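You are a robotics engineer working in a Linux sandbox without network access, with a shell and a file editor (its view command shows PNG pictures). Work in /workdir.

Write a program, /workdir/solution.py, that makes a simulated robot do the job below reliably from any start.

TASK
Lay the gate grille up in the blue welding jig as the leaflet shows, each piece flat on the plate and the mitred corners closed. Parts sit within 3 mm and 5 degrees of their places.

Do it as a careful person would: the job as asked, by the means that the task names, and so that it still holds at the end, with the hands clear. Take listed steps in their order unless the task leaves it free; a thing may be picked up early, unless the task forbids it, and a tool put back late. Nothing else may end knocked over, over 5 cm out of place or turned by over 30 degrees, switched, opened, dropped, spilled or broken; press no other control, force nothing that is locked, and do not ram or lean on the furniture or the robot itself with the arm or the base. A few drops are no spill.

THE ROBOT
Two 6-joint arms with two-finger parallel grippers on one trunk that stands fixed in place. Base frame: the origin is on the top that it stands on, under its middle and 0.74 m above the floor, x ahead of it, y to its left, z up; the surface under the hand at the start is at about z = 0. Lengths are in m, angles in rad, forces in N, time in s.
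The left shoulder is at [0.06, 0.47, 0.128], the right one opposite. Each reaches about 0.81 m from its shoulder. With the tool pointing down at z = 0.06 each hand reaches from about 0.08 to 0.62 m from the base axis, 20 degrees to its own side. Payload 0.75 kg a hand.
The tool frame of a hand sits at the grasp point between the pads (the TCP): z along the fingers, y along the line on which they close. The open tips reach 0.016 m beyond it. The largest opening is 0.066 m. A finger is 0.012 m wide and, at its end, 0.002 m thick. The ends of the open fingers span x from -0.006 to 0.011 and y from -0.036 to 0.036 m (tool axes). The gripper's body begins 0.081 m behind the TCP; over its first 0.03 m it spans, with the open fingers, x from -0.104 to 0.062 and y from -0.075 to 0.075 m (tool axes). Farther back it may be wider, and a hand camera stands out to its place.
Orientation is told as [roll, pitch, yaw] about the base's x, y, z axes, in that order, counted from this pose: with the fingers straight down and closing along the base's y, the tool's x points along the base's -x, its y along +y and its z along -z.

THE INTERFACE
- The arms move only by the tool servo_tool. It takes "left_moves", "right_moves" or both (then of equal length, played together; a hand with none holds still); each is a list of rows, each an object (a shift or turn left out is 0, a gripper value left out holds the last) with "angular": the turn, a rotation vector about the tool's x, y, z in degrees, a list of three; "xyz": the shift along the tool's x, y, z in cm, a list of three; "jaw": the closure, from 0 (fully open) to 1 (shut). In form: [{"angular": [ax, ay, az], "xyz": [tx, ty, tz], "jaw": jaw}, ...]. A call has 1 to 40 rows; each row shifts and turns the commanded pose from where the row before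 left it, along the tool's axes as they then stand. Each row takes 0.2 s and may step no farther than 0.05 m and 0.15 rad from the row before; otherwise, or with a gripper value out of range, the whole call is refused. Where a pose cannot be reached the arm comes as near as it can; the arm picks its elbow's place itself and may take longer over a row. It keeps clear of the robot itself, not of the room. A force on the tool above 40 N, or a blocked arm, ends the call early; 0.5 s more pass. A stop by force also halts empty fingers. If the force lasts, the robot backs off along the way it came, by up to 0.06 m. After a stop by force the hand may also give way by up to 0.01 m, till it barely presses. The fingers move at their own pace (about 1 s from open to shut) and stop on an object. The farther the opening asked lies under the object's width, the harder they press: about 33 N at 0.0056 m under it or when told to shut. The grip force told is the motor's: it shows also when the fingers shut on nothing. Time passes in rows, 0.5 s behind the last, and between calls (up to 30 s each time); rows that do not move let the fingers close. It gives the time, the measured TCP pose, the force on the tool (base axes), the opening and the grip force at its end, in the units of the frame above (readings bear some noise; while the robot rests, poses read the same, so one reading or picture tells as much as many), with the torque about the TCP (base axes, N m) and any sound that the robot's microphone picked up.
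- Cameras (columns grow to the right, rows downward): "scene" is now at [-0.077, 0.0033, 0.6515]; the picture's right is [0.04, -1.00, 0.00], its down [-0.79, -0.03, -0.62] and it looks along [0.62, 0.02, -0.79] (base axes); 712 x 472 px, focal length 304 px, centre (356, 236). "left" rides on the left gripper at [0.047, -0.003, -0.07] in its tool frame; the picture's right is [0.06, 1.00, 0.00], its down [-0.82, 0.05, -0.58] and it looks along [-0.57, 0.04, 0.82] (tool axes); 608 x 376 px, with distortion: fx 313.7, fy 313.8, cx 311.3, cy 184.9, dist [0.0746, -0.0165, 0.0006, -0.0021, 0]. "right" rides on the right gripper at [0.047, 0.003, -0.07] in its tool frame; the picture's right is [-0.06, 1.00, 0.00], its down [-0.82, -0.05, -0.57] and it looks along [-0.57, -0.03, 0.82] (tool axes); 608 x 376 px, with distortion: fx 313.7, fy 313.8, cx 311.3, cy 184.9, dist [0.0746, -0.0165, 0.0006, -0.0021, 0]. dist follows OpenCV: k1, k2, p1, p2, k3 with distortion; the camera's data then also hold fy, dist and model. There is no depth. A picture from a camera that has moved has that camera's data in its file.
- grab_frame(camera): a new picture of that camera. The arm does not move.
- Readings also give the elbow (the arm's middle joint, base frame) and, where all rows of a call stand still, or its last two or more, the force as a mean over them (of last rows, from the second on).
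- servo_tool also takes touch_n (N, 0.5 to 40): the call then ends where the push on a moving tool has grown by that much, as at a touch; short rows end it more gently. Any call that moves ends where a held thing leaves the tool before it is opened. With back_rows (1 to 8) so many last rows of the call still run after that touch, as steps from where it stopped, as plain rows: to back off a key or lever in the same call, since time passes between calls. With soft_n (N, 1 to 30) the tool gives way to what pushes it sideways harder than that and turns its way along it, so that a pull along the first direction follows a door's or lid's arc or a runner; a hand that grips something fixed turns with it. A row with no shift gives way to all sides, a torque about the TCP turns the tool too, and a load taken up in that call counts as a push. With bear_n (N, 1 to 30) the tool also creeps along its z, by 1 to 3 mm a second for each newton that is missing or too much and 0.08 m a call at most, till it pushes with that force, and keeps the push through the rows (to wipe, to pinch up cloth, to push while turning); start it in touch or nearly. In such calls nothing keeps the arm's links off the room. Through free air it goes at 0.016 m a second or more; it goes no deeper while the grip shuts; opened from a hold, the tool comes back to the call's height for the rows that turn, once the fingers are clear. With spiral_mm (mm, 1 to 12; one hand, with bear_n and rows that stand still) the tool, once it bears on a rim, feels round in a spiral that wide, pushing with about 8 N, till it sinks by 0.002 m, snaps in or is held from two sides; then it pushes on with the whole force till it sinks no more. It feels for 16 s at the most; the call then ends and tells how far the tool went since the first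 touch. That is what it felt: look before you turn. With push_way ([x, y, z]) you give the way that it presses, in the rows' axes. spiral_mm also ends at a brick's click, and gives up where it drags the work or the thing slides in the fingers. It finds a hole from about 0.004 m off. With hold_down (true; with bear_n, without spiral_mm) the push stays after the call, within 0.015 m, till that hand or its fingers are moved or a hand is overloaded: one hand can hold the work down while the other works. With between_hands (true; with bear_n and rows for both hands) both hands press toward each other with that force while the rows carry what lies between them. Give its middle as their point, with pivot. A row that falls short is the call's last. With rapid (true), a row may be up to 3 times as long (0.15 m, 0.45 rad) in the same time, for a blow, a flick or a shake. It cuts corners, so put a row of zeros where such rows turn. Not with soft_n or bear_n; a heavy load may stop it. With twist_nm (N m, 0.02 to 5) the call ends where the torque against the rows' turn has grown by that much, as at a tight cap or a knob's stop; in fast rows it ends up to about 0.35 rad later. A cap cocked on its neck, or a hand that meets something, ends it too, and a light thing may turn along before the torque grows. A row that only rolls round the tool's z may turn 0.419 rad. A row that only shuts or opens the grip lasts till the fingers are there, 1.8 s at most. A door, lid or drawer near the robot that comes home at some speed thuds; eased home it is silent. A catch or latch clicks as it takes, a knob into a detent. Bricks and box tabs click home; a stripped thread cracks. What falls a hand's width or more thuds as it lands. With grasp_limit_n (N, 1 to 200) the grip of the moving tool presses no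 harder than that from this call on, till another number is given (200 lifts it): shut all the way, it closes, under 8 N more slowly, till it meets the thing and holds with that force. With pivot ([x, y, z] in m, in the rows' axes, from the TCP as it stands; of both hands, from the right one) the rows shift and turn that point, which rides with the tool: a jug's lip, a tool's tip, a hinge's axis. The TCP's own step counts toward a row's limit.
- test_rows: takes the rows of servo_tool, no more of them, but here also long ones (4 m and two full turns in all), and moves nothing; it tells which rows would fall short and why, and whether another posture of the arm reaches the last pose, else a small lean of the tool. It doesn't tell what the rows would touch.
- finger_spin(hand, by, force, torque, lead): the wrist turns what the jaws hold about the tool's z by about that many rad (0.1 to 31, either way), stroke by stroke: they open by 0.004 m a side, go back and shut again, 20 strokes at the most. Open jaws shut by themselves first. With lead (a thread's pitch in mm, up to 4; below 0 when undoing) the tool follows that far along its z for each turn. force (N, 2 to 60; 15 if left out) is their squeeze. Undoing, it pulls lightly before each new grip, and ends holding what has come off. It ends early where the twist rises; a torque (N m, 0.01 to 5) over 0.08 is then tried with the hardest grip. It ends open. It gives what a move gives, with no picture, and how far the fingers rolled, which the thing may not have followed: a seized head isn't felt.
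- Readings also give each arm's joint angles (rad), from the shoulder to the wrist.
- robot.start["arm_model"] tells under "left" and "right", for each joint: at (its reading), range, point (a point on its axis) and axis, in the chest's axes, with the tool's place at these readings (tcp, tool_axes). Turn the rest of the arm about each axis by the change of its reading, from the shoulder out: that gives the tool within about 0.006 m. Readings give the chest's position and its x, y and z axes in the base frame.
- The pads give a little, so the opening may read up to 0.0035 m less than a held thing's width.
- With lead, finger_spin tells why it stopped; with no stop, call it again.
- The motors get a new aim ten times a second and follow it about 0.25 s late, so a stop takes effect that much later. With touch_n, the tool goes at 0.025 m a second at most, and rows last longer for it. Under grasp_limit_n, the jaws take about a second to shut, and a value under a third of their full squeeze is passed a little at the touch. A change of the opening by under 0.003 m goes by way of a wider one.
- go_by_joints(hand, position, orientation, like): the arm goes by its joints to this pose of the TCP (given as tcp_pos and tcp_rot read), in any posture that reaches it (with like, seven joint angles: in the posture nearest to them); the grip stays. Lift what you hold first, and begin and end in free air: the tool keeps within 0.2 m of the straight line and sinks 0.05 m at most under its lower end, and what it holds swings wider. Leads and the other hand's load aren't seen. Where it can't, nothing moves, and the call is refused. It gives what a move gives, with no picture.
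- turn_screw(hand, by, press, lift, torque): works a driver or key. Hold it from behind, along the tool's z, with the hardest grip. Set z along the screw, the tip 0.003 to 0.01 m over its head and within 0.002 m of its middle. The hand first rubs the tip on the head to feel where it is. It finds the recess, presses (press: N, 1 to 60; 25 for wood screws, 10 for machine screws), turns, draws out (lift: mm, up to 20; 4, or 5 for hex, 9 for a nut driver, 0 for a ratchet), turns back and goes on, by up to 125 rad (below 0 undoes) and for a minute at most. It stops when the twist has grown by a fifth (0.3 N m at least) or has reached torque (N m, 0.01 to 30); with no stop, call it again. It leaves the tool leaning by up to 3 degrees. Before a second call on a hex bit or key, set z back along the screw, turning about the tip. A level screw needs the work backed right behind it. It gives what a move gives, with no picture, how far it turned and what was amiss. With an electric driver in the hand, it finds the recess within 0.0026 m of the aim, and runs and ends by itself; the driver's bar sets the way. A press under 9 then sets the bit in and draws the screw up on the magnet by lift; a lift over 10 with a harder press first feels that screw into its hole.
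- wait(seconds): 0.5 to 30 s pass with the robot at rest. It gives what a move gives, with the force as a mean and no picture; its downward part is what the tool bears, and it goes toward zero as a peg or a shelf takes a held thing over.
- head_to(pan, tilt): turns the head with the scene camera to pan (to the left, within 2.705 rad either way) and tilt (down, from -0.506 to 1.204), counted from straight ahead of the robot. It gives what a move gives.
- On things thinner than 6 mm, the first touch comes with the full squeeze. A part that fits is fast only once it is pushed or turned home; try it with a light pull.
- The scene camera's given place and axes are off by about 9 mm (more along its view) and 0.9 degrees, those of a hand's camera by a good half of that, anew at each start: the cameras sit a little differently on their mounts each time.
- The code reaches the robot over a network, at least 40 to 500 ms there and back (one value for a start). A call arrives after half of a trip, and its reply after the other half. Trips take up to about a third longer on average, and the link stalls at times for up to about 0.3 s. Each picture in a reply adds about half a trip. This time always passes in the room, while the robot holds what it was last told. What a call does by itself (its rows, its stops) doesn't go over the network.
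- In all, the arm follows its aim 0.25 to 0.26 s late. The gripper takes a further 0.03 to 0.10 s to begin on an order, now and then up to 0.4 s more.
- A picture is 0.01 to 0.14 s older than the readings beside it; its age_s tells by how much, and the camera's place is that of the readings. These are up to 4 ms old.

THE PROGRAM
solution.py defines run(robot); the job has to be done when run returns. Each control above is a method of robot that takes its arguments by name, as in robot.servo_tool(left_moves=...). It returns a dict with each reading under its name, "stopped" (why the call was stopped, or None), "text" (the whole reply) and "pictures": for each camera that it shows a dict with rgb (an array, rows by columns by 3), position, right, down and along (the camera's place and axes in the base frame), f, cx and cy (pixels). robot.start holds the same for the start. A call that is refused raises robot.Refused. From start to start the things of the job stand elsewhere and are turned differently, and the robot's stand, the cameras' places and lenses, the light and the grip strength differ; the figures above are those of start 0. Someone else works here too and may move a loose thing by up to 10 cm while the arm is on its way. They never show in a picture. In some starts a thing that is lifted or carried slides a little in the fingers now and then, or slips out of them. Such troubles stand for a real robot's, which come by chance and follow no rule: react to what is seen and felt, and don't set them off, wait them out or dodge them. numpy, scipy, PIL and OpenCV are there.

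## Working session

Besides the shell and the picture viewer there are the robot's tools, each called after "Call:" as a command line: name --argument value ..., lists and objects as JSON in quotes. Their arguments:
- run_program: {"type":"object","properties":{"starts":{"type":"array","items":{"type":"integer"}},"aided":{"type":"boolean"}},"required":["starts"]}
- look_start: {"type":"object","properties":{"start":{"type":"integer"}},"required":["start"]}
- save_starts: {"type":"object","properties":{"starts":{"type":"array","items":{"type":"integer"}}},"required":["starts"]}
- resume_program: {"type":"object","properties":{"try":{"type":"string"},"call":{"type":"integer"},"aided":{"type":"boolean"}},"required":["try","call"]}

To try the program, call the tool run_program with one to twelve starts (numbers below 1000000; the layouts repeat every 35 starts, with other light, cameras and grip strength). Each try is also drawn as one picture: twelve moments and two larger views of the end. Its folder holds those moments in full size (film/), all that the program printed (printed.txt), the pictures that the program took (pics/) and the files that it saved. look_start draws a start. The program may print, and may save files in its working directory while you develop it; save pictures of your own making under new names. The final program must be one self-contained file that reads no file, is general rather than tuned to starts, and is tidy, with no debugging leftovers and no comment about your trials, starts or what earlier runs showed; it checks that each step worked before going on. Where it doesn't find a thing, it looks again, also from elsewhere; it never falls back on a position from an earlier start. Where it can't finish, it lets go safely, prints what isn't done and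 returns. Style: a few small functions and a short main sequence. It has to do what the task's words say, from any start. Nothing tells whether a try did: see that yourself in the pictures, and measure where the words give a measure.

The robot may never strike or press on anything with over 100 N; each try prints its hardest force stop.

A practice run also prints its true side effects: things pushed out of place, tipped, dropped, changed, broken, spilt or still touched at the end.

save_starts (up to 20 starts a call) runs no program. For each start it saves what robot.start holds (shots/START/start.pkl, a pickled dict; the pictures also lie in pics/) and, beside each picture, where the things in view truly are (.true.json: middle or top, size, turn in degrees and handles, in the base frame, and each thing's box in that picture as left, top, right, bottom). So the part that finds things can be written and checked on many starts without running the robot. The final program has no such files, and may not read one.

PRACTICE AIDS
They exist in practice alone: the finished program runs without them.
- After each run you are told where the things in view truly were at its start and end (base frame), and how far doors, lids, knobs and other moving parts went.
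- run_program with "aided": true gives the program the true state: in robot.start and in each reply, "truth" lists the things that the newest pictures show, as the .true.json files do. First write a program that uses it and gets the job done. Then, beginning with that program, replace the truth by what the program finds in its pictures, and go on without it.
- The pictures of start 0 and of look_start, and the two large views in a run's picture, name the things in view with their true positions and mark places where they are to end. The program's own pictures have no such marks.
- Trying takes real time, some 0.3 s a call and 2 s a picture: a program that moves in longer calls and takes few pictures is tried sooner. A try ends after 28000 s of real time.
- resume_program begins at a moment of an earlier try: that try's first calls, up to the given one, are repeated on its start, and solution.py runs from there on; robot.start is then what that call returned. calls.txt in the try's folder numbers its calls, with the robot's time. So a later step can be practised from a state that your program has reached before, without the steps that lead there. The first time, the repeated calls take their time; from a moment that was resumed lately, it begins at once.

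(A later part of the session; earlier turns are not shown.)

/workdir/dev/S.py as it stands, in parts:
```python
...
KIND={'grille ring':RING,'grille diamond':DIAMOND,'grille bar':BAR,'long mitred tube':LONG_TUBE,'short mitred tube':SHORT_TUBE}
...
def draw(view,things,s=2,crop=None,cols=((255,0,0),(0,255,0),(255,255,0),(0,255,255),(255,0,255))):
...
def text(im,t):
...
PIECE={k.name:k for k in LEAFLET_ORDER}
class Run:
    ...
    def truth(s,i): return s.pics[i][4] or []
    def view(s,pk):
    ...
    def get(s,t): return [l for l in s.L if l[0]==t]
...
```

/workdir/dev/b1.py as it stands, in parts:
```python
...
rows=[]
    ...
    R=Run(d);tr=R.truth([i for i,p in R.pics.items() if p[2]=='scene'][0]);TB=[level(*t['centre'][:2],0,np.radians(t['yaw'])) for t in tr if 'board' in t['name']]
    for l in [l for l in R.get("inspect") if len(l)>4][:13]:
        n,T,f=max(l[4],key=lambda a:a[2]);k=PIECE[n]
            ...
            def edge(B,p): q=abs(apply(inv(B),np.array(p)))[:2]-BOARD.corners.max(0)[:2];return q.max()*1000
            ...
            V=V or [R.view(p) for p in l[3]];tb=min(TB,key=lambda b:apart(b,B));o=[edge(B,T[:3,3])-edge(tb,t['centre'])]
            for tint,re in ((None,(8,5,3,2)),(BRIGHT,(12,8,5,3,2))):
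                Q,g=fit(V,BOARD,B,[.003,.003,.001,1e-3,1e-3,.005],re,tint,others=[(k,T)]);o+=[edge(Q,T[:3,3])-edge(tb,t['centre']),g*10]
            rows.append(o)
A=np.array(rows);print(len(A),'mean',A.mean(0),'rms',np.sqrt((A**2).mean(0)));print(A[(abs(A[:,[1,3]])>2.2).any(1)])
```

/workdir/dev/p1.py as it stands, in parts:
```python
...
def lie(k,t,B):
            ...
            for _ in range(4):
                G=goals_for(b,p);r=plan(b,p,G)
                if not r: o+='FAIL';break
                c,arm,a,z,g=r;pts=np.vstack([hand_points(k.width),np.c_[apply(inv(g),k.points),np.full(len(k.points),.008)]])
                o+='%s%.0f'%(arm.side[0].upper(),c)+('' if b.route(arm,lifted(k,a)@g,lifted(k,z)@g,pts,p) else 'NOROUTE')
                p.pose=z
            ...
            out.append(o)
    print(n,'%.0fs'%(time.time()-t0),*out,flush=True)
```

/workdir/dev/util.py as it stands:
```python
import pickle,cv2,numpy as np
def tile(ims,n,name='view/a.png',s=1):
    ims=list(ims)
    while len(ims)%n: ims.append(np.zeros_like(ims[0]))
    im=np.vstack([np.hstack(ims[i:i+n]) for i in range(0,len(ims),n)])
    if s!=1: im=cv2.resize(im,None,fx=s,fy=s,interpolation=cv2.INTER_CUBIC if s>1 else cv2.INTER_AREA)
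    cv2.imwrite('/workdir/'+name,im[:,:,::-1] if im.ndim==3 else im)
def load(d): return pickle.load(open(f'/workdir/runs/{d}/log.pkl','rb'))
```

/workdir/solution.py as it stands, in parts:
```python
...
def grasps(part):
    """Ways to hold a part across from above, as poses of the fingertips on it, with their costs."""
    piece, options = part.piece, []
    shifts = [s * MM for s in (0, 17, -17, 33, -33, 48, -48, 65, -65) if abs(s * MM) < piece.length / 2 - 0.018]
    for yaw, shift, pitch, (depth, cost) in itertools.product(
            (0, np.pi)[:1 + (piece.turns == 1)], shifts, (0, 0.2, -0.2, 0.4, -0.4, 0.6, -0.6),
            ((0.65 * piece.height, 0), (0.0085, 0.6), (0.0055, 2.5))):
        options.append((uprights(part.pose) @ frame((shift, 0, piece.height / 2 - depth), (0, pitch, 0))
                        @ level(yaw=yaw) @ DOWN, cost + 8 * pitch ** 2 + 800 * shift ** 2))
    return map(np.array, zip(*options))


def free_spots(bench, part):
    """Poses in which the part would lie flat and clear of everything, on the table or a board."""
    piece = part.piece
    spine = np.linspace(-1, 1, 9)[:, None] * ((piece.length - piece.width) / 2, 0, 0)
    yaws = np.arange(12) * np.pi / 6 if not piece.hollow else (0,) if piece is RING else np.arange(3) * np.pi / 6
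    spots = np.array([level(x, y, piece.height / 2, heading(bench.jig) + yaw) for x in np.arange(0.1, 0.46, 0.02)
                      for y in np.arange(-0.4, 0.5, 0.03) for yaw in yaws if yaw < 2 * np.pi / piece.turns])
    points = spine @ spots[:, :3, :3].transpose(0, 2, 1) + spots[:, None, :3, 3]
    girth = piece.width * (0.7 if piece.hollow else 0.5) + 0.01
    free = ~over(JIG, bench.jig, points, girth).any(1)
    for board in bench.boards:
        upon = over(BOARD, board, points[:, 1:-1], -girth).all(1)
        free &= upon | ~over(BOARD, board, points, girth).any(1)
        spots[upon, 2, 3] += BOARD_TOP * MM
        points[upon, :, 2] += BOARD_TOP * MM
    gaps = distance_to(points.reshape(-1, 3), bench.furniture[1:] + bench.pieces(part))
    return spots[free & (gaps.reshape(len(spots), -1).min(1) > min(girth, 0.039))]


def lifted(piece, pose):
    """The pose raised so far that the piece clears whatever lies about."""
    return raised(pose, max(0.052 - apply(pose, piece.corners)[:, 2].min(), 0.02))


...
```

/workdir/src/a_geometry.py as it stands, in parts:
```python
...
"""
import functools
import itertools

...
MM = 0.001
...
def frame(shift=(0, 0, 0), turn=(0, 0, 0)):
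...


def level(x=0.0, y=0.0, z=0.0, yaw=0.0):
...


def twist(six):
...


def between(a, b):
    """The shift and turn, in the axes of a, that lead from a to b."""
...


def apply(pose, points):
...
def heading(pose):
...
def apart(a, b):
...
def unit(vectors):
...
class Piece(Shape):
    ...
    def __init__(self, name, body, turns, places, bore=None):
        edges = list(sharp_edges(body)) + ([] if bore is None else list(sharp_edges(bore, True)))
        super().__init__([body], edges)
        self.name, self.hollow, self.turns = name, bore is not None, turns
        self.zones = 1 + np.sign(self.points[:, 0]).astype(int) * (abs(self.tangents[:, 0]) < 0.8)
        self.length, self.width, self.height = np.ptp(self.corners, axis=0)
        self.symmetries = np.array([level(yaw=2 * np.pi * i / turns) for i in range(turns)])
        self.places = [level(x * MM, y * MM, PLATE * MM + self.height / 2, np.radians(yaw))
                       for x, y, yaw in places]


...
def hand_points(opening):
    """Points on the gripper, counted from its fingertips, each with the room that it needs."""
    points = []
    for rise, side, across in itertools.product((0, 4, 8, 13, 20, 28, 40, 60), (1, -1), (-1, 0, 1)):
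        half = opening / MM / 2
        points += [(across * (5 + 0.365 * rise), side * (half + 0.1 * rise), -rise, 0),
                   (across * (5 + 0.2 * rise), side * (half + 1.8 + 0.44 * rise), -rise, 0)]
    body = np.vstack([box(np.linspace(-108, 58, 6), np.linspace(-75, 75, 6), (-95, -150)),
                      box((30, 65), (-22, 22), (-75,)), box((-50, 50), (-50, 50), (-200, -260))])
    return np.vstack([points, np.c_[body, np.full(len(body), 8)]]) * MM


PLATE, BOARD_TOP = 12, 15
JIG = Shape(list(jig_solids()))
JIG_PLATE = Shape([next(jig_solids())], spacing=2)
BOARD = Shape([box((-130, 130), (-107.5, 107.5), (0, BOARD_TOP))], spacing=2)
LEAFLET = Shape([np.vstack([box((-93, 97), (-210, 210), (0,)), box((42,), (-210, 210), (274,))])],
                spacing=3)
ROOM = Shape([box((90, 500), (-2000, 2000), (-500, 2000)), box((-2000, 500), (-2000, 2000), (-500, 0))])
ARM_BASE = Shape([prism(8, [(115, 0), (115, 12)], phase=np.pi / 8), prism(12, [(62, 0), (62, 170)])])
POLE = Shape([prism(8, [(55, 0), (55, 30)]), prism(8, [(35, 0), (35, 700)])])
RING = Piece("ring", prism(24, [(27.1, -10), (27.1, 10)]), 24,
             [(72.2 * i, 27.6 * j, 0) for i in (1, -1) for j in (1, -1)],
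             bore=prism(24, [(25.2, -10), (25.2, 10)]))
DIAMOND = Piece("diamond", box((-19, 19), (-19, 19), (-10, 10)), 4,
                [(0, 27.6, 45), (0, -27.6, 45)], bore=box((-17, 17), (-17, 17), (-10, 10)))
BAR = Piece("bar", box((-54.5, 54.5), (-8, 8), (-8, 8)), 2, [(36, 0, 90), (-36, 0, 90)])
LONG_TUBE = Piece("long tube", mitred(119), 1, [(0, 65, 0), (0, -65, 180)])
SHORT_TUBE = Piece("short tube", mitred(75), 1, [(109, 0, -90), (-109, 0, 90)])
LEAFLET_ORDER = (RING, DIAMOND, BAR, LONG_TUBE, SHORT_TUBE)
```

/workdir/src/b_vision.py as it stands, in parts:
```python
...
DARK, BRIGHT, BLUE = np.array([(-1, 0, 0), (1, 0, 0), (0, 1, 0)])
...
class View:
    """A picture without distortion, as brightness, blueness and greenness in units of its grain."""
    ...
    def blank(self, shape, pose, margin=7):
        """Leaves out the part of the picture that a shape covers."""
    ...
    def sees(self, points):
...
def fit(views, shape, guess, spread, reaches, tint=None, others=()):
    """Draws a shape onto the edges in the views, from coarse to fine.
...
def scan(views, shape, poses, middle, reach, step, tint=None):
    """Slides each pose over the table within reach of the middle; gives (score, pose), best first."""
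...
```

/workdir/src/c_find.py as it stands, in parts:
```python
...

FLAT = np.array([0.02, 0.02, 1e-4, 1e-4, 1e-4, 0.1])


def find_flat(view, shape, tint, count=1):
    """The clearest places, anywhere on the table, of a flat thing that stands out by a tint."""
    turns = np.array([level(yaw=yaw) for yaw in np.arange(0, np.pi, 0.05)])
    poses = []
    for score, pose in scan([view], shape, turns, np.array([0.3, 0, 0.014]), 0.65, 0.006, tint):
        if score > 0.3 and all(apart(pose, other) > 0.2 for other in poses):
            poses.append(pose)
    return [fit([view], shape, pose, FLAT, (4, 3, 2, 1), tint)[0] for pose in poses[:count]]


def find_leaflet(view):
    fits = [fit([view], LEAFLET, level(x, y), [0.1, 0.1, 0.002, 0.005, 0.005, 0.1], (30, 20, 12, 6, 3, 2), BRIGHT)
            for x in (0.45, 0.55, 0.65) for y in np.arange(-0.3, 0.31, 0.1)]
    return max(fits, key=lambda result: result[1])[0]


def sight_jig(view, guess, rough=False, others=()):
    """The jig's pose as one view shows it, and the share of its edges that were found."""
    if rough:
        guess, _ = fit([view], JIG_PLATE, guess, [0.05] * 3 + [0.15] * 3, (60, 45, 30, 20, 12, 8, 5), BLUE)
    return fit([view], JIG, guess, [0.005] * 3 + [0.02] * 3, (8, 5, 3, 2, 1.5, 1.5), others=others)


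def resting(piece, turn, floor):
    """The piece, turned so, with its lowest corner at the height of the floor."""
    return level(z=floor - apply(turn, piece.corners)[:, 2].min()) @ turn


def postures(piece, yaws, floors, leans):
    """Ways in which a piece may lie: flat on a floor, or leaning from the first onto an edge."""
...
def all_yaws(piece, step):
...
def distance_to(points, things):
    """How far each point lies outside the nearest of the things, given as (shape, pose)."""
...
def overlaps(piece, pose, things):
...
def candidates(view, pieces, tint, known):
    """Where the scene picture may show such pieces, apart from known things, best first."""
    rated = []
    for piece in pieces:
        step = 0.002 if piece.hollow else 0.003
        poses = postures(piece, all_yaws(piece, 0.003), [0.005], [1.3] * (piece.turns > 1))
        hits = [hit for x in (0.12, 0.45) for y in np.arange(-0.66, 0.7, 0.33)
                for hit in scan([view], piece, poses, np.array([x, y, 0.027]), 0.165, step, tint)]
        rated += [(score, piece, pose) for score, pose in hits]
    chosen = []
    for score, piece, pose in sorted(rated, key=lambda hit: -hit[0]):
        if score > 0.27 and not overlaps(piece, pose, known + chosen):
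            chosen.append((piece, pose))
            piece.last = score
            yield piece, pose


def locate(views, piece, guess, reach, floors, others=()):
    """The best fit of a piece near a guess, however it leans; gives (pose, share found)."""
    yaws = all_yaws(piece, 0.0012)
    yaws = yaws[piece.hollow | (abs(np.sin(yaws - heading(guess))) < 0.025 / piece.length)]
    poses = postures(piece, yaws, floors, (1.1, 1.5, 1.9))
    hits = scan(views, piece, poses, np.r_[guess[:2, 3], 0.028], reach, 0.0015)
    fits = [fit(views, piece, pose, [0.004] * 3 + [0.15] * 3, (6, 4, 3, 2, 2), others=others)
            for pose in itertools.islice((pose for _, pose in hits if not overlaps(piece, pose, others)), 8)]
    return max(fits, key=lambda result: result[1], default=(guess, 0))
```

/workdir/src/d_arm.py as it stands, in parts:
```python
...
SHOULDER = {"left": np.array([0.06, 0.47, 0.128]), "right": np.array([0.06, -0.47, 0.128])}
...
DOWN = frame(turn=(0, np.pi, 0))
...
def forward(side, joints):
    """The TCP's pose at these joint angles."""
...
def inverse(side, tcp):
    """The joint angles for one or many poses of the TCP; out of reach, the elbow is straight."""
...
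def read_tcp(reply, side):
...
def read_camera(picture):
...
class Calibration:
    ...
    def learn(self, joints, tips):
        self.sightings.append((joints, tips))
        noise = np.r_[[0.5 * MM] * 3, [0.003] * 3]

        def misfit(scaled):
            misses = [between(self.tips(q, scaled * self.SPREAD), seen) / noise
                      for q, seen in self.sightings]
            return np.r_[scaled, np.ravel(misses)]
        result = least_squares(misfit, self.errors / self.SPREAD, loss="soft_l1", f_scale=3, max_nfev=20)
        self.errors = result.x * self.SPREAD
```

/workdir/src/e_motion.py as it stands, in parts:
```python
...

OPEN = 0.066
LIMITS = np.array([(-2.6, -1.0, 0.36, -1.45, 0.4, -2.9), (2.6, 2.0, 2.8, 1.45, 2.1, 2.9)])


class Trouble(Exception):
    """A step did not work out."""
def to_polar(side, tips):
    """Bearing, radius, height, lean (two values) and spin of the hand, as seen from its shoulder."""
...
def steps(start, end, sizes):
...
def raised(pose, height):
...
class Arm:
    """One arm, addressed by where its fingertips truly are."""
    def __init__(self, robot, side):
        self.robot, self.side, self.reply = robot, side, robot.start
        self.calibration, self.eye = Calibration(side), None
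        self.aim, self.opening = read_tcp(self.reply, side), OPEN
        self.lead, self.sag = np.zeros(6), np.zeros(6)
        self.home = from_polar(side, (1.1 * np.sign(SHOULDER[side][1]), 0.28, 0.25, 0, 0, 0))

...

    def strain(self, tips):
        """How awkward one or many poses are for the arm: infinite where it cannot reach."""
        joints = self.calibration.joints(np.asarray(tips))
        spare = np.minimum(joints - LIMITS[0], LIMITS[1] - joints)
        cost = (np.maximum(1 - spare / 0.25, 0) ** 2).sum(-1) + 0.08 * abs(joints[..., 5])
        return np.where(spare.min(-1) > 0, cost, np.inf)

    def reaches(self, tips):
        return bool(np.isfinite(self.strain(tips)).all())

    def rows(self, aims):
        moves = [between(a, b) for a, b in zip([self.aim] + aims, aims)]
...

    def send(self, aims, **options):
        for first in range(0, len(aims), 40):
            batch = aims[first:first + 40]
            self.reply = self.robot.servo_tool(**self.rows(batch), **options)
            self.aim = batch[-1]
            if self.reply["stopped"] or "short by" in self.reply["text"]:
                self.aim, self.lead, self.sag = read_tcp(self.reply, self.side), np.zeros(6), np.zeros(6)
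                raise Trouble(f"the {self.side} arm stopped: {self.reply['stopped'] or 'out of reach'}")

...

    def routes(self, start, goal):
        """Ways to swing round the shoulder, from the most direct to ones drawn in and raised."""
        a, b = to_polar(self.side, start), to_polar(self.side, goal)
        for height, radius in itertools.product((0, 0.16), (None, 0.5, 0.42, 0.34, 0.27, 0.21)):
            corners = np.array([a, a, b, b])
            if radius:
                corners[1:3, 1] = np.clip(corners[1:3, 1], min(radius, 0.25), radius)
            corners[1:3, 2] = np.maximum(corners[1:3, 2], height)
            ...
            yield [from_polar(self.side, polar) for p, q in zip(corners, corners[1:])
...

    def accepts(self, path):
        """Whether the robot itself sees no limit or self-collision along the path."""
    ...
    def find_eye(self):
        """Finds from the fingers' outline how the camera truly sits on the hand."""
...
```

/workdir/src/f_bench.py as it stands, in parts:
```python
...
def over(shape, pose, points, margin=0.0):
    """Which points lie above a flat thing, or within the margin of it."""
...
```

Call:
run_program --starts '[35,114,71]' --aided true

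```text
start 35: the program ran to its end; ended at 312 s after 89 calls; force stops 0; side effects: none; picture: runs/014_start35/film.png
truly, at the start (base frame, m): blue welding jig middle [0.335, 0.01, 0.012], turned -90.0 degrees; grille ring middle [0.198, -0.385, 0.01], turned 157.0 degrees; grille ring middle [0.265, -0.24, 0.025], turned -74.0 degrees; grille ring middle [0.378, -0.183, 0.025], turned -70.0 degrees; grille ring middle [0.492, -0.382, 0.01], turned -131.0 degrees; grille diamond middle [0.28, -0.461, 0.01], turned -8.0 degrees; grille diamond middle [0.355, -0.407, 0.025], turned 136.0 degrees; grille bar middle [0.163, -0.253, 0.008], turned 104.0 degrees; grille bar middle [0.401, -0.305, 0.023], turned 75.0 degrees; long mitred tube middle [0.163, 0.216, 0.01], turned 101.0 degrees; long mitred tube middle [0.302, 0.365, 0.025], turned 96.0 degrees; short mitred tube middle [0.495, 0.341, 0.01], turned 142.0 degrees; short mitred tube middle [0.37, 0.333, 0.025], turned -88.0 degrees; ring board middle [0.335, -0.285, 0.008], turned -90.0 degrees; leaflet middle [0.55, 0.01, 0.133], turned -90.0 degrees; tube board middle [0.327, 0.305, 0.008], turned -89.0 degrees
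truly, at the end (base frame, m): blue welding jig middle [0.335, 0.01, 0.012], turned -90.0 degrees; grille ring middle [0.198, -0.385, 0.01], turned 157.0 degrees; grille ring middle [0.265, -0.24, 0.025], turned -74.0 degrees; grille ring middle [0.378, -0.183, 0.025], turned -70.0 degrees; grille ring middle [0.492, -0.382, 0.01], turned -131.0 degrees; grille diamond middle [0.28, -0.461, 0.01], turned -8.0 degrees; grille diamond middle [0.355, -0.407, 0.025], turned 136.0 degrees; grille bar middle [0.163, -0.253, 0.008], turned 104.0 degrees; grille bar middle [0.401, -0.305, 0.023], turned 75.0 degrees; long mitred tube middle [0.163, 0.216, 0.01], turned 101.0 degrees; long mitred tube middle [0.302, 0.365, 0.025], turned 96.0 degrees; short mitred tube middle [0.495, 0.341, 0.01], turned 142.0 degrees; short mitred tube middle [0.37, 0.333, 0.025], turned -88.0 degrees; leaflet middle [0.55, 0.01, 0.133], turned -90.0 degrees; ring board middle [0.335, -0.285, 0.008], turned -90.0 degrees; tube board middle [0.327, 0.305, 0.008], turned -89.0 degrees

start 114: the program ran to its end; ended at 293 s after 89 calls; force stops 0; side effects: none; picture: runs/014_start114/film.png
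truly, at the start (base frame, m): blue welding jig middle [0.273, 0.001, 0.012], turned -5.0 degrees; grille ring middle [0.174, -0.222, 0.01], turned -165.0 degrees; grille ring middle [0.283, -0.47, 0.01], turned 44.0 degrees; grille ring middle [0.259, -0.252, 0.025], turned -110.0 degrees; grille ring middle [0.338, -0.371, 0.025], turned -112.0 degrees; grille diamond middle [0.202, -0.341, 0.01], turned 11.0 degrees; grille diamond middle [0.414, -0.438, 0.018], turned -127.0 degrees; grille bar middle [0.51, -0.399, 0.008], turned 6.0 degrees; grille bar middle [0.423, -0.322, 0.023], turned -93.0 degrees; long mitred tube middle [0.162, 0.274, 0.01], turned -67.0 degrees; long mitred tube middle [0.308, 0.305, 0.025], turned -90.0 degrees; short mitred tube middle [0.362, 0.305, 0.025], turned -90.0 degrees; short mitred tube middle [0.459, 0.306, 0.01], turned -86.0 degrees; ring board middle [0.335, -0.285, 0.008], turned -90.0 degrees; leaflet middle [0.55, 0.01, 0.133], turned -90.0 degrees; tube board middle [0.335, 0.305, 0.008], turned -90.0 degrees
truly, at the end (base frame, m): blue welding jig middle [0.273, 0.001, 0.012], turned -5.0 degrees; grille ring middle [0.174, -0.222, 0.01], turned -165.0 degrees; grille ring middle [0.283, -0.47, 0.01], turned 44.0 degrees; grille ring middle [0.259, -0.252, 0.025], turned -110.0 degrees; grille ring middle [0.338, -0.371, 0.025], turned -112.0 degrees; grille diamond middle [0.202, -0.341, 0.01], turned 11.0 degrees; grille diamond middle [0.414, -0.438, 0.018], turned -127.0 degrees; grille bar middle [0.51, -0.399, 0.008], turned 6.0 degrees; grille bar middle [0.423, -0.322, 0.023], turned -93.0 degrees; long mitred tube middle [0.162, 0.274, 0.01], turned -67.0 degrees; long mitred tube middle [0.308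, 0.305, 0.025], turned -90.0 degrees; short mitred tube middle [0.362, 0.305, 0.025], turned -90.0 degrees; short mitred tube middle [0.459, 0.306, 0.01], turned -86.0 degrees; leaflet middle [0.55, 0.01, 0.133], turned -90.0 degrees; ring board middle [0.335, -0.285, 0.008], turned -90.0 degrees; tube board middle [0.335, 0.305, 0.008], turned -90.0 degrees

start 71: the program ran to its end; ended at 294 s after 89 calls; force stops 0; side effects: none; picture: runs/014_start71/film.png
truly, at the start (base frame, m): blue welding jig middle [0.335, 0.11, 0.012], turned -90.0 degrees; grille ring middle [0.24, -0.116, 0.025], turned 163.0 degrees; grille ring middle [0.238, -0.214, 0.025], turned -4.0 degrees; grille ring middle [0.165, 0.035, 0.01], turned 72.0 degrees; grille ring middle [0.352, -0.337, 0.018], turned -98.0 degrees; grille diamond middle [0.168, -0.111, 0.01], turned -161.0 degrees; grille diamond middle [0.276, -0.358, 0.01], turned 2.0 degrees; grille bar middle [0.4, -0.216, 0.023], turned 168.0 degrees; grille bar middle [0.471, -0.324, 0.008], turned 29.0 degrees; long mitred tube middle [0.217, 0.414, 0.023], turned -112.0 degrees; long mitred tube middle [0.306, 0.414, 0.025], turned -91.0 degrees; short mitred tube middle [0.51, 0.417, 0.017], turned -6.0 degrees; short mitred tube middle [0.497, 0.367, 0.018], turned -2.0 degrees; ring board middle [0.335, -0.185, 0.008], turned -90.0 degrees; leaflet middle [0.55, 0.11, 0.133], turned -90.0 degrees; tube board middle [0.333, 0.414, 0.008], turned -91.0 degrees
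truly, at the end (base frame, m): blue welding jig middle [0.335, 0.11, 0.012], turned -90.0 degrees; grille ring middle [0.24, -0.116, 0.025], turned 163.0 degrees; grille ring middle [0.238, -0.214, 0.025], turned -4.0 degrees; grille ring middle [0.165, 0.035, 0.01], turned 72.0 degrees; grille ring middle [0.352, -0.337, 0.018], turned -98.0 degrees; grille diamond middle [0.168, -0.111, 0.01], turned -161.0 degrees; grille diamond middle [0.276, -0.358, 0.01], turned 2.0 degrees; grille bar middle [0.4, -0.216, 0.023], turned 168.0 degrees; long mitred tube middle [0.217, 0.414, 0.023], turned -112.0 degrees; long mitred tube middle [0.306, 0.414, 0.025], turned -91.0 degrees; short mitred tube middle [0.51, 0.417, 0.017], turned -6.0 degrees; short mitred tube middle [0.497, 0.367, 0.018], turned -2.0 degrees; ring board middle [0.335, -0.185, 0.008], turned -90.0 degrees; leaflet middle [0.55, 0.11, 0.133], turned -90.0 degrees; tube board middle [0.333, 0.414, 0.008], turned -91.0 degrees
```

```bash
cd /workdir/dev; cat > g1.py <<'E'
from S import *
for d in sys.argv[1:]:
    L=load(d);Rs=[l for l in L if l[0]=='rest']
    def res(x):
        out=[]
        for _,k,q,dr,m in Rs:
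            q=inverse('right',twist(x[12+6*k:18+6*k]*1e-3)@forward('right',q))
            a,b,c=x[:3];T=forward('right',m);rad=np.array([np.cos(m[0]),np.sin(m[0]),0]);lean=T[:3,2]@rad
            g=np.array([0,a*np.sin(m[1])+b*np.sin(m[1]+m[2])+x[10]*lean,c*np.sin(m[1]+m[2])+x[11]*lean,0,0,0])
            f=x[3:9]+np.array([0,x[9]*np.sin(m[1]),0,0,0,0])
            out.append((q-m)*1000-g-f*dr)
        return np.r_[np.ravel(out),x[12:]/20]
    o=least_squares(res,np.zeros(30));print(d,'grav',o.x[:3],'lean',o.x[10:12],'fric',o.x[3:10],'rms',o.fun[:-18].reshape(-1,6).std(0));print(o.x[12:].reshape(3,6).ravel())
E
OMP_NUM_THREADS=1 python3 g1.py 014_start35 014_start114 014_start71; sed -i "s/    for l in \[l for l in R.get/    TB=[level(*t['centre'][:2],0,np.radians(t['yaw'])) for i in R.pics for t in R.truth(i) if 'board' in t['name']]\n    if not TB: continue\n&/" b1.py;  OMP_NUM_THREADS=1 python3 b1.py 011_start71 011_start85 011_start87 011_start90 011_start94 011_start96 011_start98 011_start101 012_start114
```

```text
014_start35 grav [-15.2  -8.9  -9.1] lean [ 1.1 -5.5] fric [2.4 8.  7.  3.  3.4 2.4 6.9] rms [2.3 2.6 3.5 2.5 3.5 3.4]
[-0.7  0.3  0.2  0.   1.5  0.9 -0.3  0.4 -0.6 -0.1  0.2 -0.3 -0.8 -0.1  0.3 -0.6 -0.4  0.6]
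014_start114 grav [-14.7 -12.   -5.4] lean [-0.9 -7.1] fric [ 2.1  8.6  6.5  3.9  3.4  2.5 10.2] rms [1.9 2.3 2.8 2.4 2.6 3.1]
[-1.1 -1.6 -0.5 -1.6  0.4  1.7 -0.7 -1.6 -0.8 -2.5  0.4 -0.1 -0.8 -0.2  0.9 -0.2  1.1  0.1]
014_start71 grav [-15.9  -5.7  -8.1] lean [-4.8  1.6] fric [2.  8.9 6.8 3.  2.6 2.3 9.3] rms [2.  2.3 3.5 2.2 3.3 3. ]
[-0.4 -1.  -2.1 -5.   0.9  1.7 -0.7 -0.7 -1.8 -4.1  1.9  1.3 -1.5 -1.8 -1.5 -5.   2.9  4.2]
28 mean [-2.  -1.6  4.8 -0.9  4.9] rms [5.3 4.1 5.  4.3 5.4]
[[ -6.6  -6.9   3.9   0.4   5.8]
 [  5.7   5.    4.8   1.3   8.1]
 [ -6.   -3.6   4.4  -5.5   3.4]
 [  1.7   0.9   6.    3.6   6. ]
 [ -6.5  -3.    7.7  -6.7   1.2]
 [ -9.   -8.3   4.7  -9.3   1.7]
 [ -6.1  -4.    2.9  -4.7   2.9]
 [ -6.6  -4.3   5.2  -6.7   0. ]
 [  5.5   7.4   2.7   7.5   4.9]
 [ -6.2  -2.    3.7  -6.3   5.3]
 [ -4.5  -3.2   5.5   0.5   7.9]
 [ -6.2  -5.8   1.8  -6.3   0. ]
 [ -0.5   0.8   5.6   2.3   4. ]
 [ -5.9  -4.2   5.5  -0.3   7.7]
 [  6.7   2.8   4.1   1.7   5.9]
 [ -5.2  -4.1   2.6   0.8   6.8]
 [  2.   -0.7   4.7   3.6   3.7]
 [-10.  -11.4   0.5 -10.3   0.2]]
```

```bash
cd /workdir/dev; python3 - <<'E'
s=open('b1.py').read()
a=s.index("            for tint,re in");b=s.index("            rows.append")
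s=s[:a]+"""            for tint,re in ((None,(4,3,2)),(BRIGHT,(4,3,2))):
                H=scan(V,BOARD,[level(yaw=heading(B))],B[:3,3]+(0,0,.015),.014,.001,tint)
                Q,g=fit(V,BOARD,H[0][1],[.003,.003,.002,1e-3,1e-3,.005],re,tint,others=[(k,T)]);o+=[edge(Q,T[:3,3])-edge(tb,t['centre']),g*10]
            if abs(o[3])>2.2: ims+=[text(draw(v,[(BOARD,B),(BOARD,Q),(k,T)],1),'%s %.1f'%(d,o[3])) for v in V]
"""+s[b:]
s=s.replace("rows=[]","rows=[];ims=[]")+"tile(ims[:12],4,s=.7)\n"
open('b1.py','w').write(s)
E
OMP_NUM_THREADS=1 python3 b1.py 011_start71 011_start85 011_start87 011_start90 011_start94 011_start96 011_start98 011_start101 012_start114
```

```text
28 mean [-2.   0.5  7.   1.   6.8] rms [5.3 0.9 7.1 1.2 6.9]
[[ 1.7  3.8  6.4  3.8  6. ]
 [-0.5  1.   6.9  2.4  6.8]]
```

View /workdir/view/a.png

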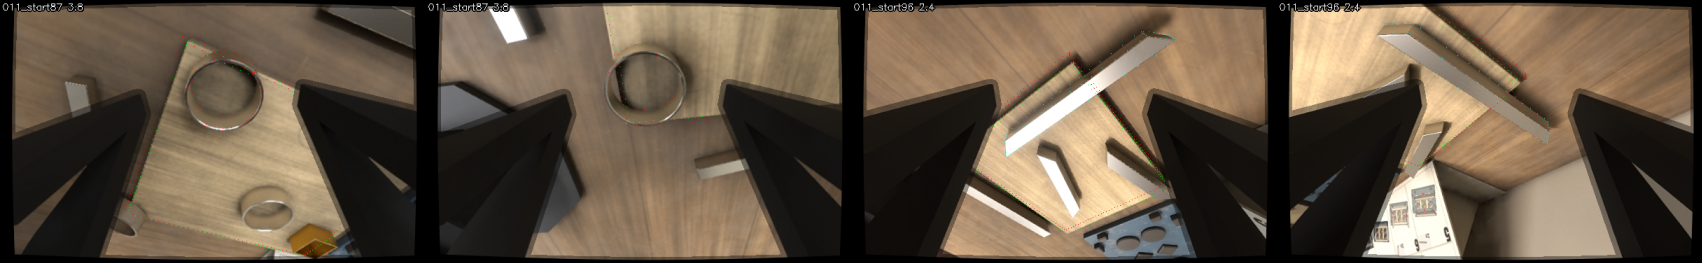

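```bash
cd /workdir/dev; cat > h2.py <<'E'
from S import *
A=[]
for d in sys.argv[1:]:
    R=Run(d);I=R.get('inspect');j=[t for i in R.pics for t in R.truth(i) if 'jig' in t['name']][0]
    J=level(*j['centre'][:2],0,heading(R.jig)+np.arctan(np.tan(np.radians(j['yaw'])-heading(R.jig))))
    for l in R.get('check'):
        _,n,i,held,_,tips=l;k=PIECE[n];P=tips@held
        if not over(JIG,R.jig,P[:3,3]) or P[2,3]<.04: continue
        v=R.view(i);o=[(PIECE[a],T) for a,T in [x for x in I if x[3][0][0]<i][-1][5]]
        t=[t for t in R.truth(i) if KIND.get(t['name']) is k]
        if not t: continue
        t=min([apply(inv(J),np.array(x['centre'])) for x in t],key=lambda p:norm(p-(inv(R.jig)@P)[:3,3]))
        T,f=fit([v],k,P,[.004,.0005,.003,.005,.1,.02],(24,16,10,6,4,3))
        G,g=fit([v],JIG,R.jig,[.002]*3+[.005]*3,(12,8,5,3,2,2),others=o+[(k,T)])
        e=lambda X:X[:3,:3].T@(t-X[:3,3])*1000
        r=np.r_[e(inv(R.jig)@P),e(inv(R.jig)@T),e(inv(G)@T)];A.append(r);print(n[:5],i,r[:3],r[3:6],r[6:],'%.2f %.2f'%(f,g),(between(R.jig,G)*U)[3:])
print(1.48*np.median(abs(np.array(A)),0))
E
OMP_NUM_THREADS=1 python3 h2.py 012_start35 012_start114 | sed -E 's/ +/ /g; s/\[ /[/g'
```

```text
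ring 40 [-0.3 -0.2 -1.3] [1.9 -0.2 -1.5] [0.7 0.2 -0.6] 0.68 0.61 [-0.2 -0. 0.1]
ring 47 [2.5 1.4 -0.1] [3.2 1.6 -0.3] [1.3 0.2 -0.2] 0.71 0.61 [-0.1 0. 0. ]
ring 57 [-1.7 2. 0.2] [-0.7 2. -0.1] [-0.4 0.2 1.6] 0.63 0.40 [-0. 0. 0.1]
ring 70 [-0. -0.8 0.1] [-0.3 -0.8 -0.5] [0.4 0.1 0.2] 0.70 0.65 [-0.1 -0. 0.1]
ring 76 [1.4 -0.3 0.3] [1.4 -0.4 -0.7] [0.7 -0.7 -0.4] 0.63 0.56 [-0. -0. 0.1]
ring 77 [1.3 0.5 0.3] [1.2 0.4 -0.7] [0.5 -0.1 -0.2] 0.67 0.56 [0. 0. 0.]
diamo 87 [0.5 0.5 0.3] [1.2 0.5 -0.1] [0.6 0.3 0.1] 0.76 0.60 [-0. 0. 0.1]
diamo 93 [-0.8 0.5 -0. ] [0.9 0.4 -0.5] [0.4 0.7 -0.3] 0.57 0.51 [-0.1 -0.1 0. ]
diamo 94 [-0.9 0.5 -0.4] [0.7 0.4 -0.7] [0.3 0.5 0. ] 0.67 0.47 [-0. -0. -0.]
diamo 104 [-0.1 0.2 0.4] [0.3 0.2 0.1] [0.4 -0.4 -0.2] 0.74 0.62 [-0. 0. -0.]
diamo 110 [0.5 0.6 -0.7] [0.2 0.6 -0.9] [0.1 0.9 -0.8] 0.69 0.55 [-0.1 -0.1 -0. ]
diamo 111 [1.1 -0.5 -0.7] [0.7 -0.6 -0.3] [0.3 -0.4 -0.1] 0.68 0.54 [-0. -0. 0.]
bar 121 [-0.7 0.8 1.3] [-0.4 0.8 1.3] [-1.4 0.8 1.7] 0.74 0.58 [-0. -0. -0.1]
long 156 [-0.6 -0. -0.1] [-0.6 -0.3 -0.5] [-0.9 -0.7 0.5] 0.67 0.31 [-0. 0. -0.]
long 183 [-2.3 -1. 0.9] [-1.9 -0.9 0.9] [-1.9 -0.3 1.5] 0.68 0.39 [0. 0. -0.]
long 192 [1.9 0.1 2.4] [2.5 0.2 1.2] [2.2 0.1 2. ] 0.73 0.41 [-0.1 -0.1 -0. ]
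long 193 [1.8 0.1 2. ] [2.5 0.2 0.9] [2. 0. 2.1] 0.71 0.48 [-0. -0. -0.]
short 210 [1. 0.3 -0.1] [1.1 0.4 0. ] [0.8 -0.8 1.1] 0.70 0.50 [-0. -0. -0.2]
ring 41 [0.6 -0.1 0. ] [1. -0.1 0. ] [0.5 0.8 0.6] 0.46 0.43 [0. 0. -0.]
ring 48 [-0.4 -0.5 -0.4] [0.4 -0.5 -0.8] [0.8 -0.4 -0.1] 0.53 0.47 [0.1 -0. 0. ]
ring 55 [1. -0.2 0.9] [1.1 -0.1 -0.4] [0.3 -0.7 -0.6] 0.50 0.37 [-0. -0. 0.]
ring 62 [-0.3 -0.5 1.1] [0.3 -0.5 -0.1] [-0. -1. -0.2] 0.55 0.52 [-0. 0. 0.1]
diamo 69 [0.9 0.2 0.9] [0.7 0.2 0.1] [0.6 0.4 0.4] 0.56 0.41 [-0. 0. -0.]
diamo 76 [-0.1 -0.1 -0.1] [0.7 -0.2 0.3] [0.1 -0.1 -0.1] 0.49 0.44 [-0. 0.1 0. ]
bar 83 [0.9 -0.2 0.6] [0.3 -0.1 0.9] [-0.4 0.7 1.1] 0.56 0.42 [-0. 0. -0.]
bar 100 [-0.2 -0.7 0.1] [-0.7 -0.5 0.2] [-1.2 -0.2 0.2] 0.56 0.38 [-0. 0.1 0. ]
long 122 [-1.6 0.4 -4.5] [-1.7 0.5 -4.5] [-1.8 0.2 -4.4] 0.17 0.39 [0. -0. 0.1]
long 160 [0.1 -0.7 -1.4] [0.1 -0.8 -1.9] [0.2 -0.8 -0.4] 0.67 0.43 [0. 0. -0.]
[1.2 0.7 0.6 1.1 0.6 0.8 0.8 0.6 0.6]
```

```bash
cd /workdir && cp -r src src_v1 && rm src/z_sync.py src/z_gather.py && cat > dev/ed.py <<'E'
class F:
    def __init__(s,p): s.p='/workdir/src/'+p;s.t=open(s.p).read()
    def rep(s,a,b):
        assert s.t.count(a)==1,(s.t.count(a),a);s.t=s.t.replace(a,b);open(s.p,'w').write(s.t);return s
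    def cut(s,a,z,b):
        assert s.t.count(a)==1,(s.t.count(a),a);i=s.t.index(a);j=s.t.index(z,i+1) if z else len(s.t);s.t=s.t[:i]+b+s.t[j:];open(s.p,'w').write(s.t);return s
E
cd dev && python3 - <<'E'
from ed import F
a=F('a_geometry.py')
a.rep("import functools\n","import collections\nimport contextlib\nimport functools\n")
a.rep('''        points += [(across * (5 + 0.365 * rise), side * (half + 0.1 * rise), -rise, 0),
                   (across * (5 + 0.2 * rise), side * (half + 1.8 + 0.44 * rise), -rise, 0)]''',
'''        points += [(across * max(6, 5 + 0.365 * rise), side * (half + 0.1 * rise), -rise, 0),
                   (across * max(6, 5 + 0.2 * rise), side * (half + 1.8 + 0.44 * rise), -rise, 0)]''')
a.rep("[(0, 65, 0), (0, -65, 180)]","[(0, 65.2, 0), (0, -65.2, 180)]")
a.rep("[(109, 0, -90), (-109, 0, 90)]","[(109.3, 0, -90), (-109.3, 0, 90)]")
a.rep("        self.symmetries =","        self.ends = np.array([(-0.5, 0, 0), (0.5, 0, 0)]) * self.length\n        self.symmetries =")

e=F('e_motion.py')
e.cut("        self.aim, self.opening = read_tcp","        self.home",'''        self.aim, self.opening, self.adrift = read_tcp(self.reply, side), OPEN, True
        self.lead, self.sag = np.zeros(6), np.zeros(6)
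''')
e.cut("    def strain(","    def reaches(",'''    def strain(self, tips):
        """How awkward one or many poses are for the arm: infinite where it cannot reach."""
        tips = np.asarray(tips)
        joints = self.calibration.joints(tips)
        spare, spin = np.minimum(joints - LIMITS[0], LIMITS[1] - joints), abs(joints[..., 5])
        palm = norm(tips[..., :2, 3] - 0.062 * tips[..., :2, 2] - SHOULDER[self.side][:2], axis=-1)
        off_base = palm > np.interp(spin, (0, 0.8, 2.3, 3), (0.125, 0.16, 0.165, 0.145))
        cost = (np.maximum(1 - spare / 0.25, 0) ** 2).sum(-1) + 0.08 * spin
        return np.where((spare.min(-1) > 0) & off_base, cost, np.inf)

''')
e.cut("    def send(","    def routes(",'''    def send(self, aims):
        for first in range(0, len(aims), 40):
            batch = aims[first:first + 40]
            self.reply = self.robot.servo_tool(**self.rows(batch))
            self.aim = batch[-1]
            if self.reply["stopped"] or "short by" in self.reply["text"]:
                self.aim, self.adrift = read_tcp(self.reply, self.side), True
                self.lead, self.sag = np.zeros(6), np.zeros(6)
                raise Trouble(f"{self.side} arm: {(self.reply['stopped'] or 'fell short').split(';')[0]}")

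    def reset_aim(self):
        """At the start and after a stop the commanded pose is unknown; a move by joints sets it."""
        with contextlib.suppress(self.robot.Refused):
            aim = raised(read_tcp(self.reply, self.side), 0.005)
            self.reply = self.robot.go_by_joints(
                hand=self.side, position=aim[:3, 3].tolist(), like=list(self.reply[self.side + "_joint angles"]),
                orientation=list(self.reply[self.side + "_tcp_rot"]))
            self.aim, self.adrift, self.sag = aim, False, np.zeros(6)

    def follow(self, path, adapt=True):
        """Goes through the poses, commanding each joint ahead by what friction and weight hold back."""
        aims, last = [self.aim], self.joints
        for tips in path:
            joints = self.calibration.joints(tips)
            upper_arm, forearm = np.sin(np.cumsum(joints[1:3]))
            friction = np.array([2.2, 8.5 + 9 * upper_arm, 6.8, 3.3, 3.2, 2.4]) / 1000
            weight = np.array([0, -15 * upper_arm - 9 * forearm, -8 * forearm, 0, 0, 0]) / 1000
            self.lead, last = np.clip(self.lead + (joints - last) / 0.001, -1, 1), joints
            aim, before = forward(self.side, joints + weight + self.sag + self.lead * friction), aims[-1]
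            aims += [before @ twist(part) for part in steps(0, between(before, aim), [0.028] * 3 + [0.085] * 3)]
        self.send(aims[1:] + aims[-1:])
        if adapt:
            self.sag = np.clip(self.sag + np.clip(0.5 * (last - self.joints), -0.004, 0.004), -0.03, 0.03)

    def line(self, goal, pace=0.015, adapt=True):
        start = self.tips
        self.follow([start @ twist(part) for part in steps(0, between(start, goal), [pace] * 3 + [0.07] * 3)], adapt)

    def press(self, goal):
        """Moves there once, giving way to what it touches; tells whether it got down that far."""
        self.line(goal, 0.004, adapt=False)
        return self.tips[2, 3] - goal[2, 3] < 0.005

    def settle(self, goal, points, aside, above, tries=6):
        """Moves there until the points that ride with the hand are near enough, unless it is held up."""
        sag = self.sag
        for attempt in range(tries):
            self.line(goal, 0.006)
            miss = apply(self.tips, points) - apply(goal, points)
            if miss[:, 2].mean() > (0.005 if attempt < 2 else 0.003):
                self.sag = sag
                return False
            if norm(miss[:, :2], axis=1).max() < aside and abs(miss[:, 2].mean()) < above:
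                break
        return True

    def relax(self):
        """Takes the push off whatever the hand touches."""
        self.lead = np.zeros(6)
        self.follow([self.tips], adapt=False)

    def grip(self, opening):
        self.opening = opening
        self.send([self.aim] * 2)

    def holds(self, piece):
        return self.opening == 0 and -0.005 < self.gap - piece.width < 0.002

''')
E
cat > ../src/f_bench.py <<'E'


# ---------------------------------------------------------------- the workbench

class Part:
    """One piece on the bench. Its place is the number of the jig's place in which it sits."""

    def __init__(self, piece, pose):
        self.piece, self.pose, self.place = piece, pose, None
        self.tries, self.unsure = 0, False


class Bench:
    """What is known to lie where, and the two arms that work among it."""

    def __init__(self, robot):
        self.robot, self.arms = robot, [Arm(robot, side) for side in SHOULDER]
        self.jig, self.boards, self.furniture, self.parts = None, [], [], []
        self.head_error, self.boards_from_afar, self.last_seen = np.eye(4), [], None

    def pieces(self, without=None):
        return [(part.piece, part.pose) for part in self.parts if part is not without]

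    def fixtures(self):
        return self.furniture + [(JIG, self.jig)] + [(BOARD, pose) for pose in self.boards]

    def room(self, poses, points, without=None):
        """The least clearance, over these poses, of points that ride with them."""
        world = np.vstack([apply(pose, points[:, :3]) for pose in poses])
        gaps = distance_to(world, self.fixtures() + self.pieces(without)).reshape(len(poses), -1)
        return (gaps - points[:, 3]).min()

    def route(self, arm, start, goal, points, without=None):
        return next((path for path in arm.routes(start, goal)
                     if arm.reaches(path[1:] + [goal]) and self.room(path, points, without) > 0), None)

    def travel(self, arm, goal):
        """Takes an empty hand through free air; tells whether there was a way."""
        self.park(arm)
        path = self.route(arm, arm.tips, goal, hand_points(OPEN))
        if not path or not arm.accepts(path):
            return False
        arm.follow(path)
        return True

    def park(self, working=None):
        """Takes the arms that are not working out of the way."""
        for arm in self.arms:
            if arm.tips[2, 3] < 0.045:
                arm.line(raised(arm.tips, 0.05))
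            if arm.adrift:
                arm.reset_aim()
            if arm is not working and apart(arm.tips, arm.home) > 0.05:
                path = self.furniture and self.route(arm, arm.tips, arm.home, hand_points(OPEN))
                arm.follow(path or list(arm.routes(arm.tips, arm.home))[-2])

    def overview(self, pan):
        self.park()
        self.robot.head_to(pan=pan, tilt=1.0)
        picture = self.robot.grab_frame(camera="scene")["pictures"]["scene"]
        return View(picture, read_camera(picture) @ self.head_error)


def over(shape, pose, points, margin=0.0):
    """Which points lie above a flat thing, or within the margin of it."""
    return (abs(apply(inv(pose), points)[..., :2]) < shape.corners.max(0)[:2] + margin).all(-1)


def viewpoints(arm, points, distance, earlier):
    """Poses from which the hand's camera sees the points, unlike the earlier views, best first."""
    middle, now = points.mean(0), to_polar(arm.side, arm.tips)
    focus = apply(arm.eye.pose, distance * unit(np.array([0, -0.2, 1])))
    bearing = to_polar(arm.side, frame(middle) @ DOWN)[0]
    choices = []
    for spin, lean in itertools.product(np.arange(-2.8, 2.9, 0.35), (0, -0.25, 0.25, -0.5)):
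        tips = level(*middle, bearing + spin) @ frame(turn=(0, lean, 0)) @ DOWN @ frame(-focus)
        sight = unit(middle - apply(tips, arm.eye.pose[:3, 3]))
        alike = max([sight @ unit(middle - view.pose[:3, 3]) for view in earlier] + [0.78])
        if arm.reaches(tips):
            seen = arm.eye.sees(apply(inv(tips), middle + 1.15 * (points - middle))).mean()
            choices.append((15 * alike - 8 * seen + abs(lean) + 0.15 * abs(spin - now[5]) + 0.1 * abs(spin), tips))
    return [tips for _, tips in sorted(choices, key=lambda choice: choice[0])]


def look_at(bench, arm, points, distance, earlier=()):
    for scale in (1, 1.25, 0.85):
        for tips in viewpoints(arm, points, scale * distance, earlier):
            if bench.room([tips], hand_points(OPEN)) > 0.02 and bench.travel(arm, tips):
                return arm.view()
    raise Trouble("there is no place to look from")


def survey(bench):
    """Finds the jig, the boards and the leaflet, and levels the scene camera on the jig."""
    for pan in PANS:
        view = bench.overview(pan)
        for guess in find_flat(view, JIG_PLATE, BLUE):
            pose, found = fit([view], JIG, guess, [0.02, 0.02, 0.008, 0.01, 0.01, 0.1], (2, 1.5, 1, 1))
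            if found > 0.4:
                bench.jig = level(*pose[:2, 3], 0, heading(pose))
                bench.head_error = inv(view.pose) @ bench.jig @ inv(pose) @ view.pose
                view.pose = view.pose @ bench.head_error
                bench.boards = bench.boards_from_afar = find_flat(view, BOARD, BRIGHT, 2)
                leaflet = find_leaflet(view)
                bench.furniture = [(ROOM, level(leaflet[0, 3])), (POLE, level()), (LEAFLET, leaflet)]
                bench.furniture += [(ARM_BASE, level(*point[:2])) for point in SHOULDER.values()]
                return
    raise Trouble("the jig is not to be seen")


def calibrate(bench, arm):
    """Learns the arm's errors by looking at the jig from several sides."""
    known_eye, views = arm.find_eye(), []
    way = (SHOULDER[arm.side] - bench.jig[:3, 3]) * (1, 1, 0)
    points = apply(bench.jig, JIG.points[::9]) + unit(way) * max(norm(way) - 0.62, 0)
    for distance in (0.28, 0.24, 0.21, 0.26, 0.22, 0.24, 0.21, 0.26):
        views.append(look_at(bench, arm, points, distance, views))
        if not known_eye:
            known_eye = arm.find_eye()
            continue
        pose, found = find_jig(views[-1], bench.jig)
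        if found > 0.4:
            arm.calibration.learn(arm.joints, bench.jig @ inv(pose) @ arm.tips)
        if len(arm.calibration.sightings) == 5:
            return
    if len(arm.calibration.sightings) < 2:
        raise Trouble(f"the {arm.side} hand's camera does not make out the jig")


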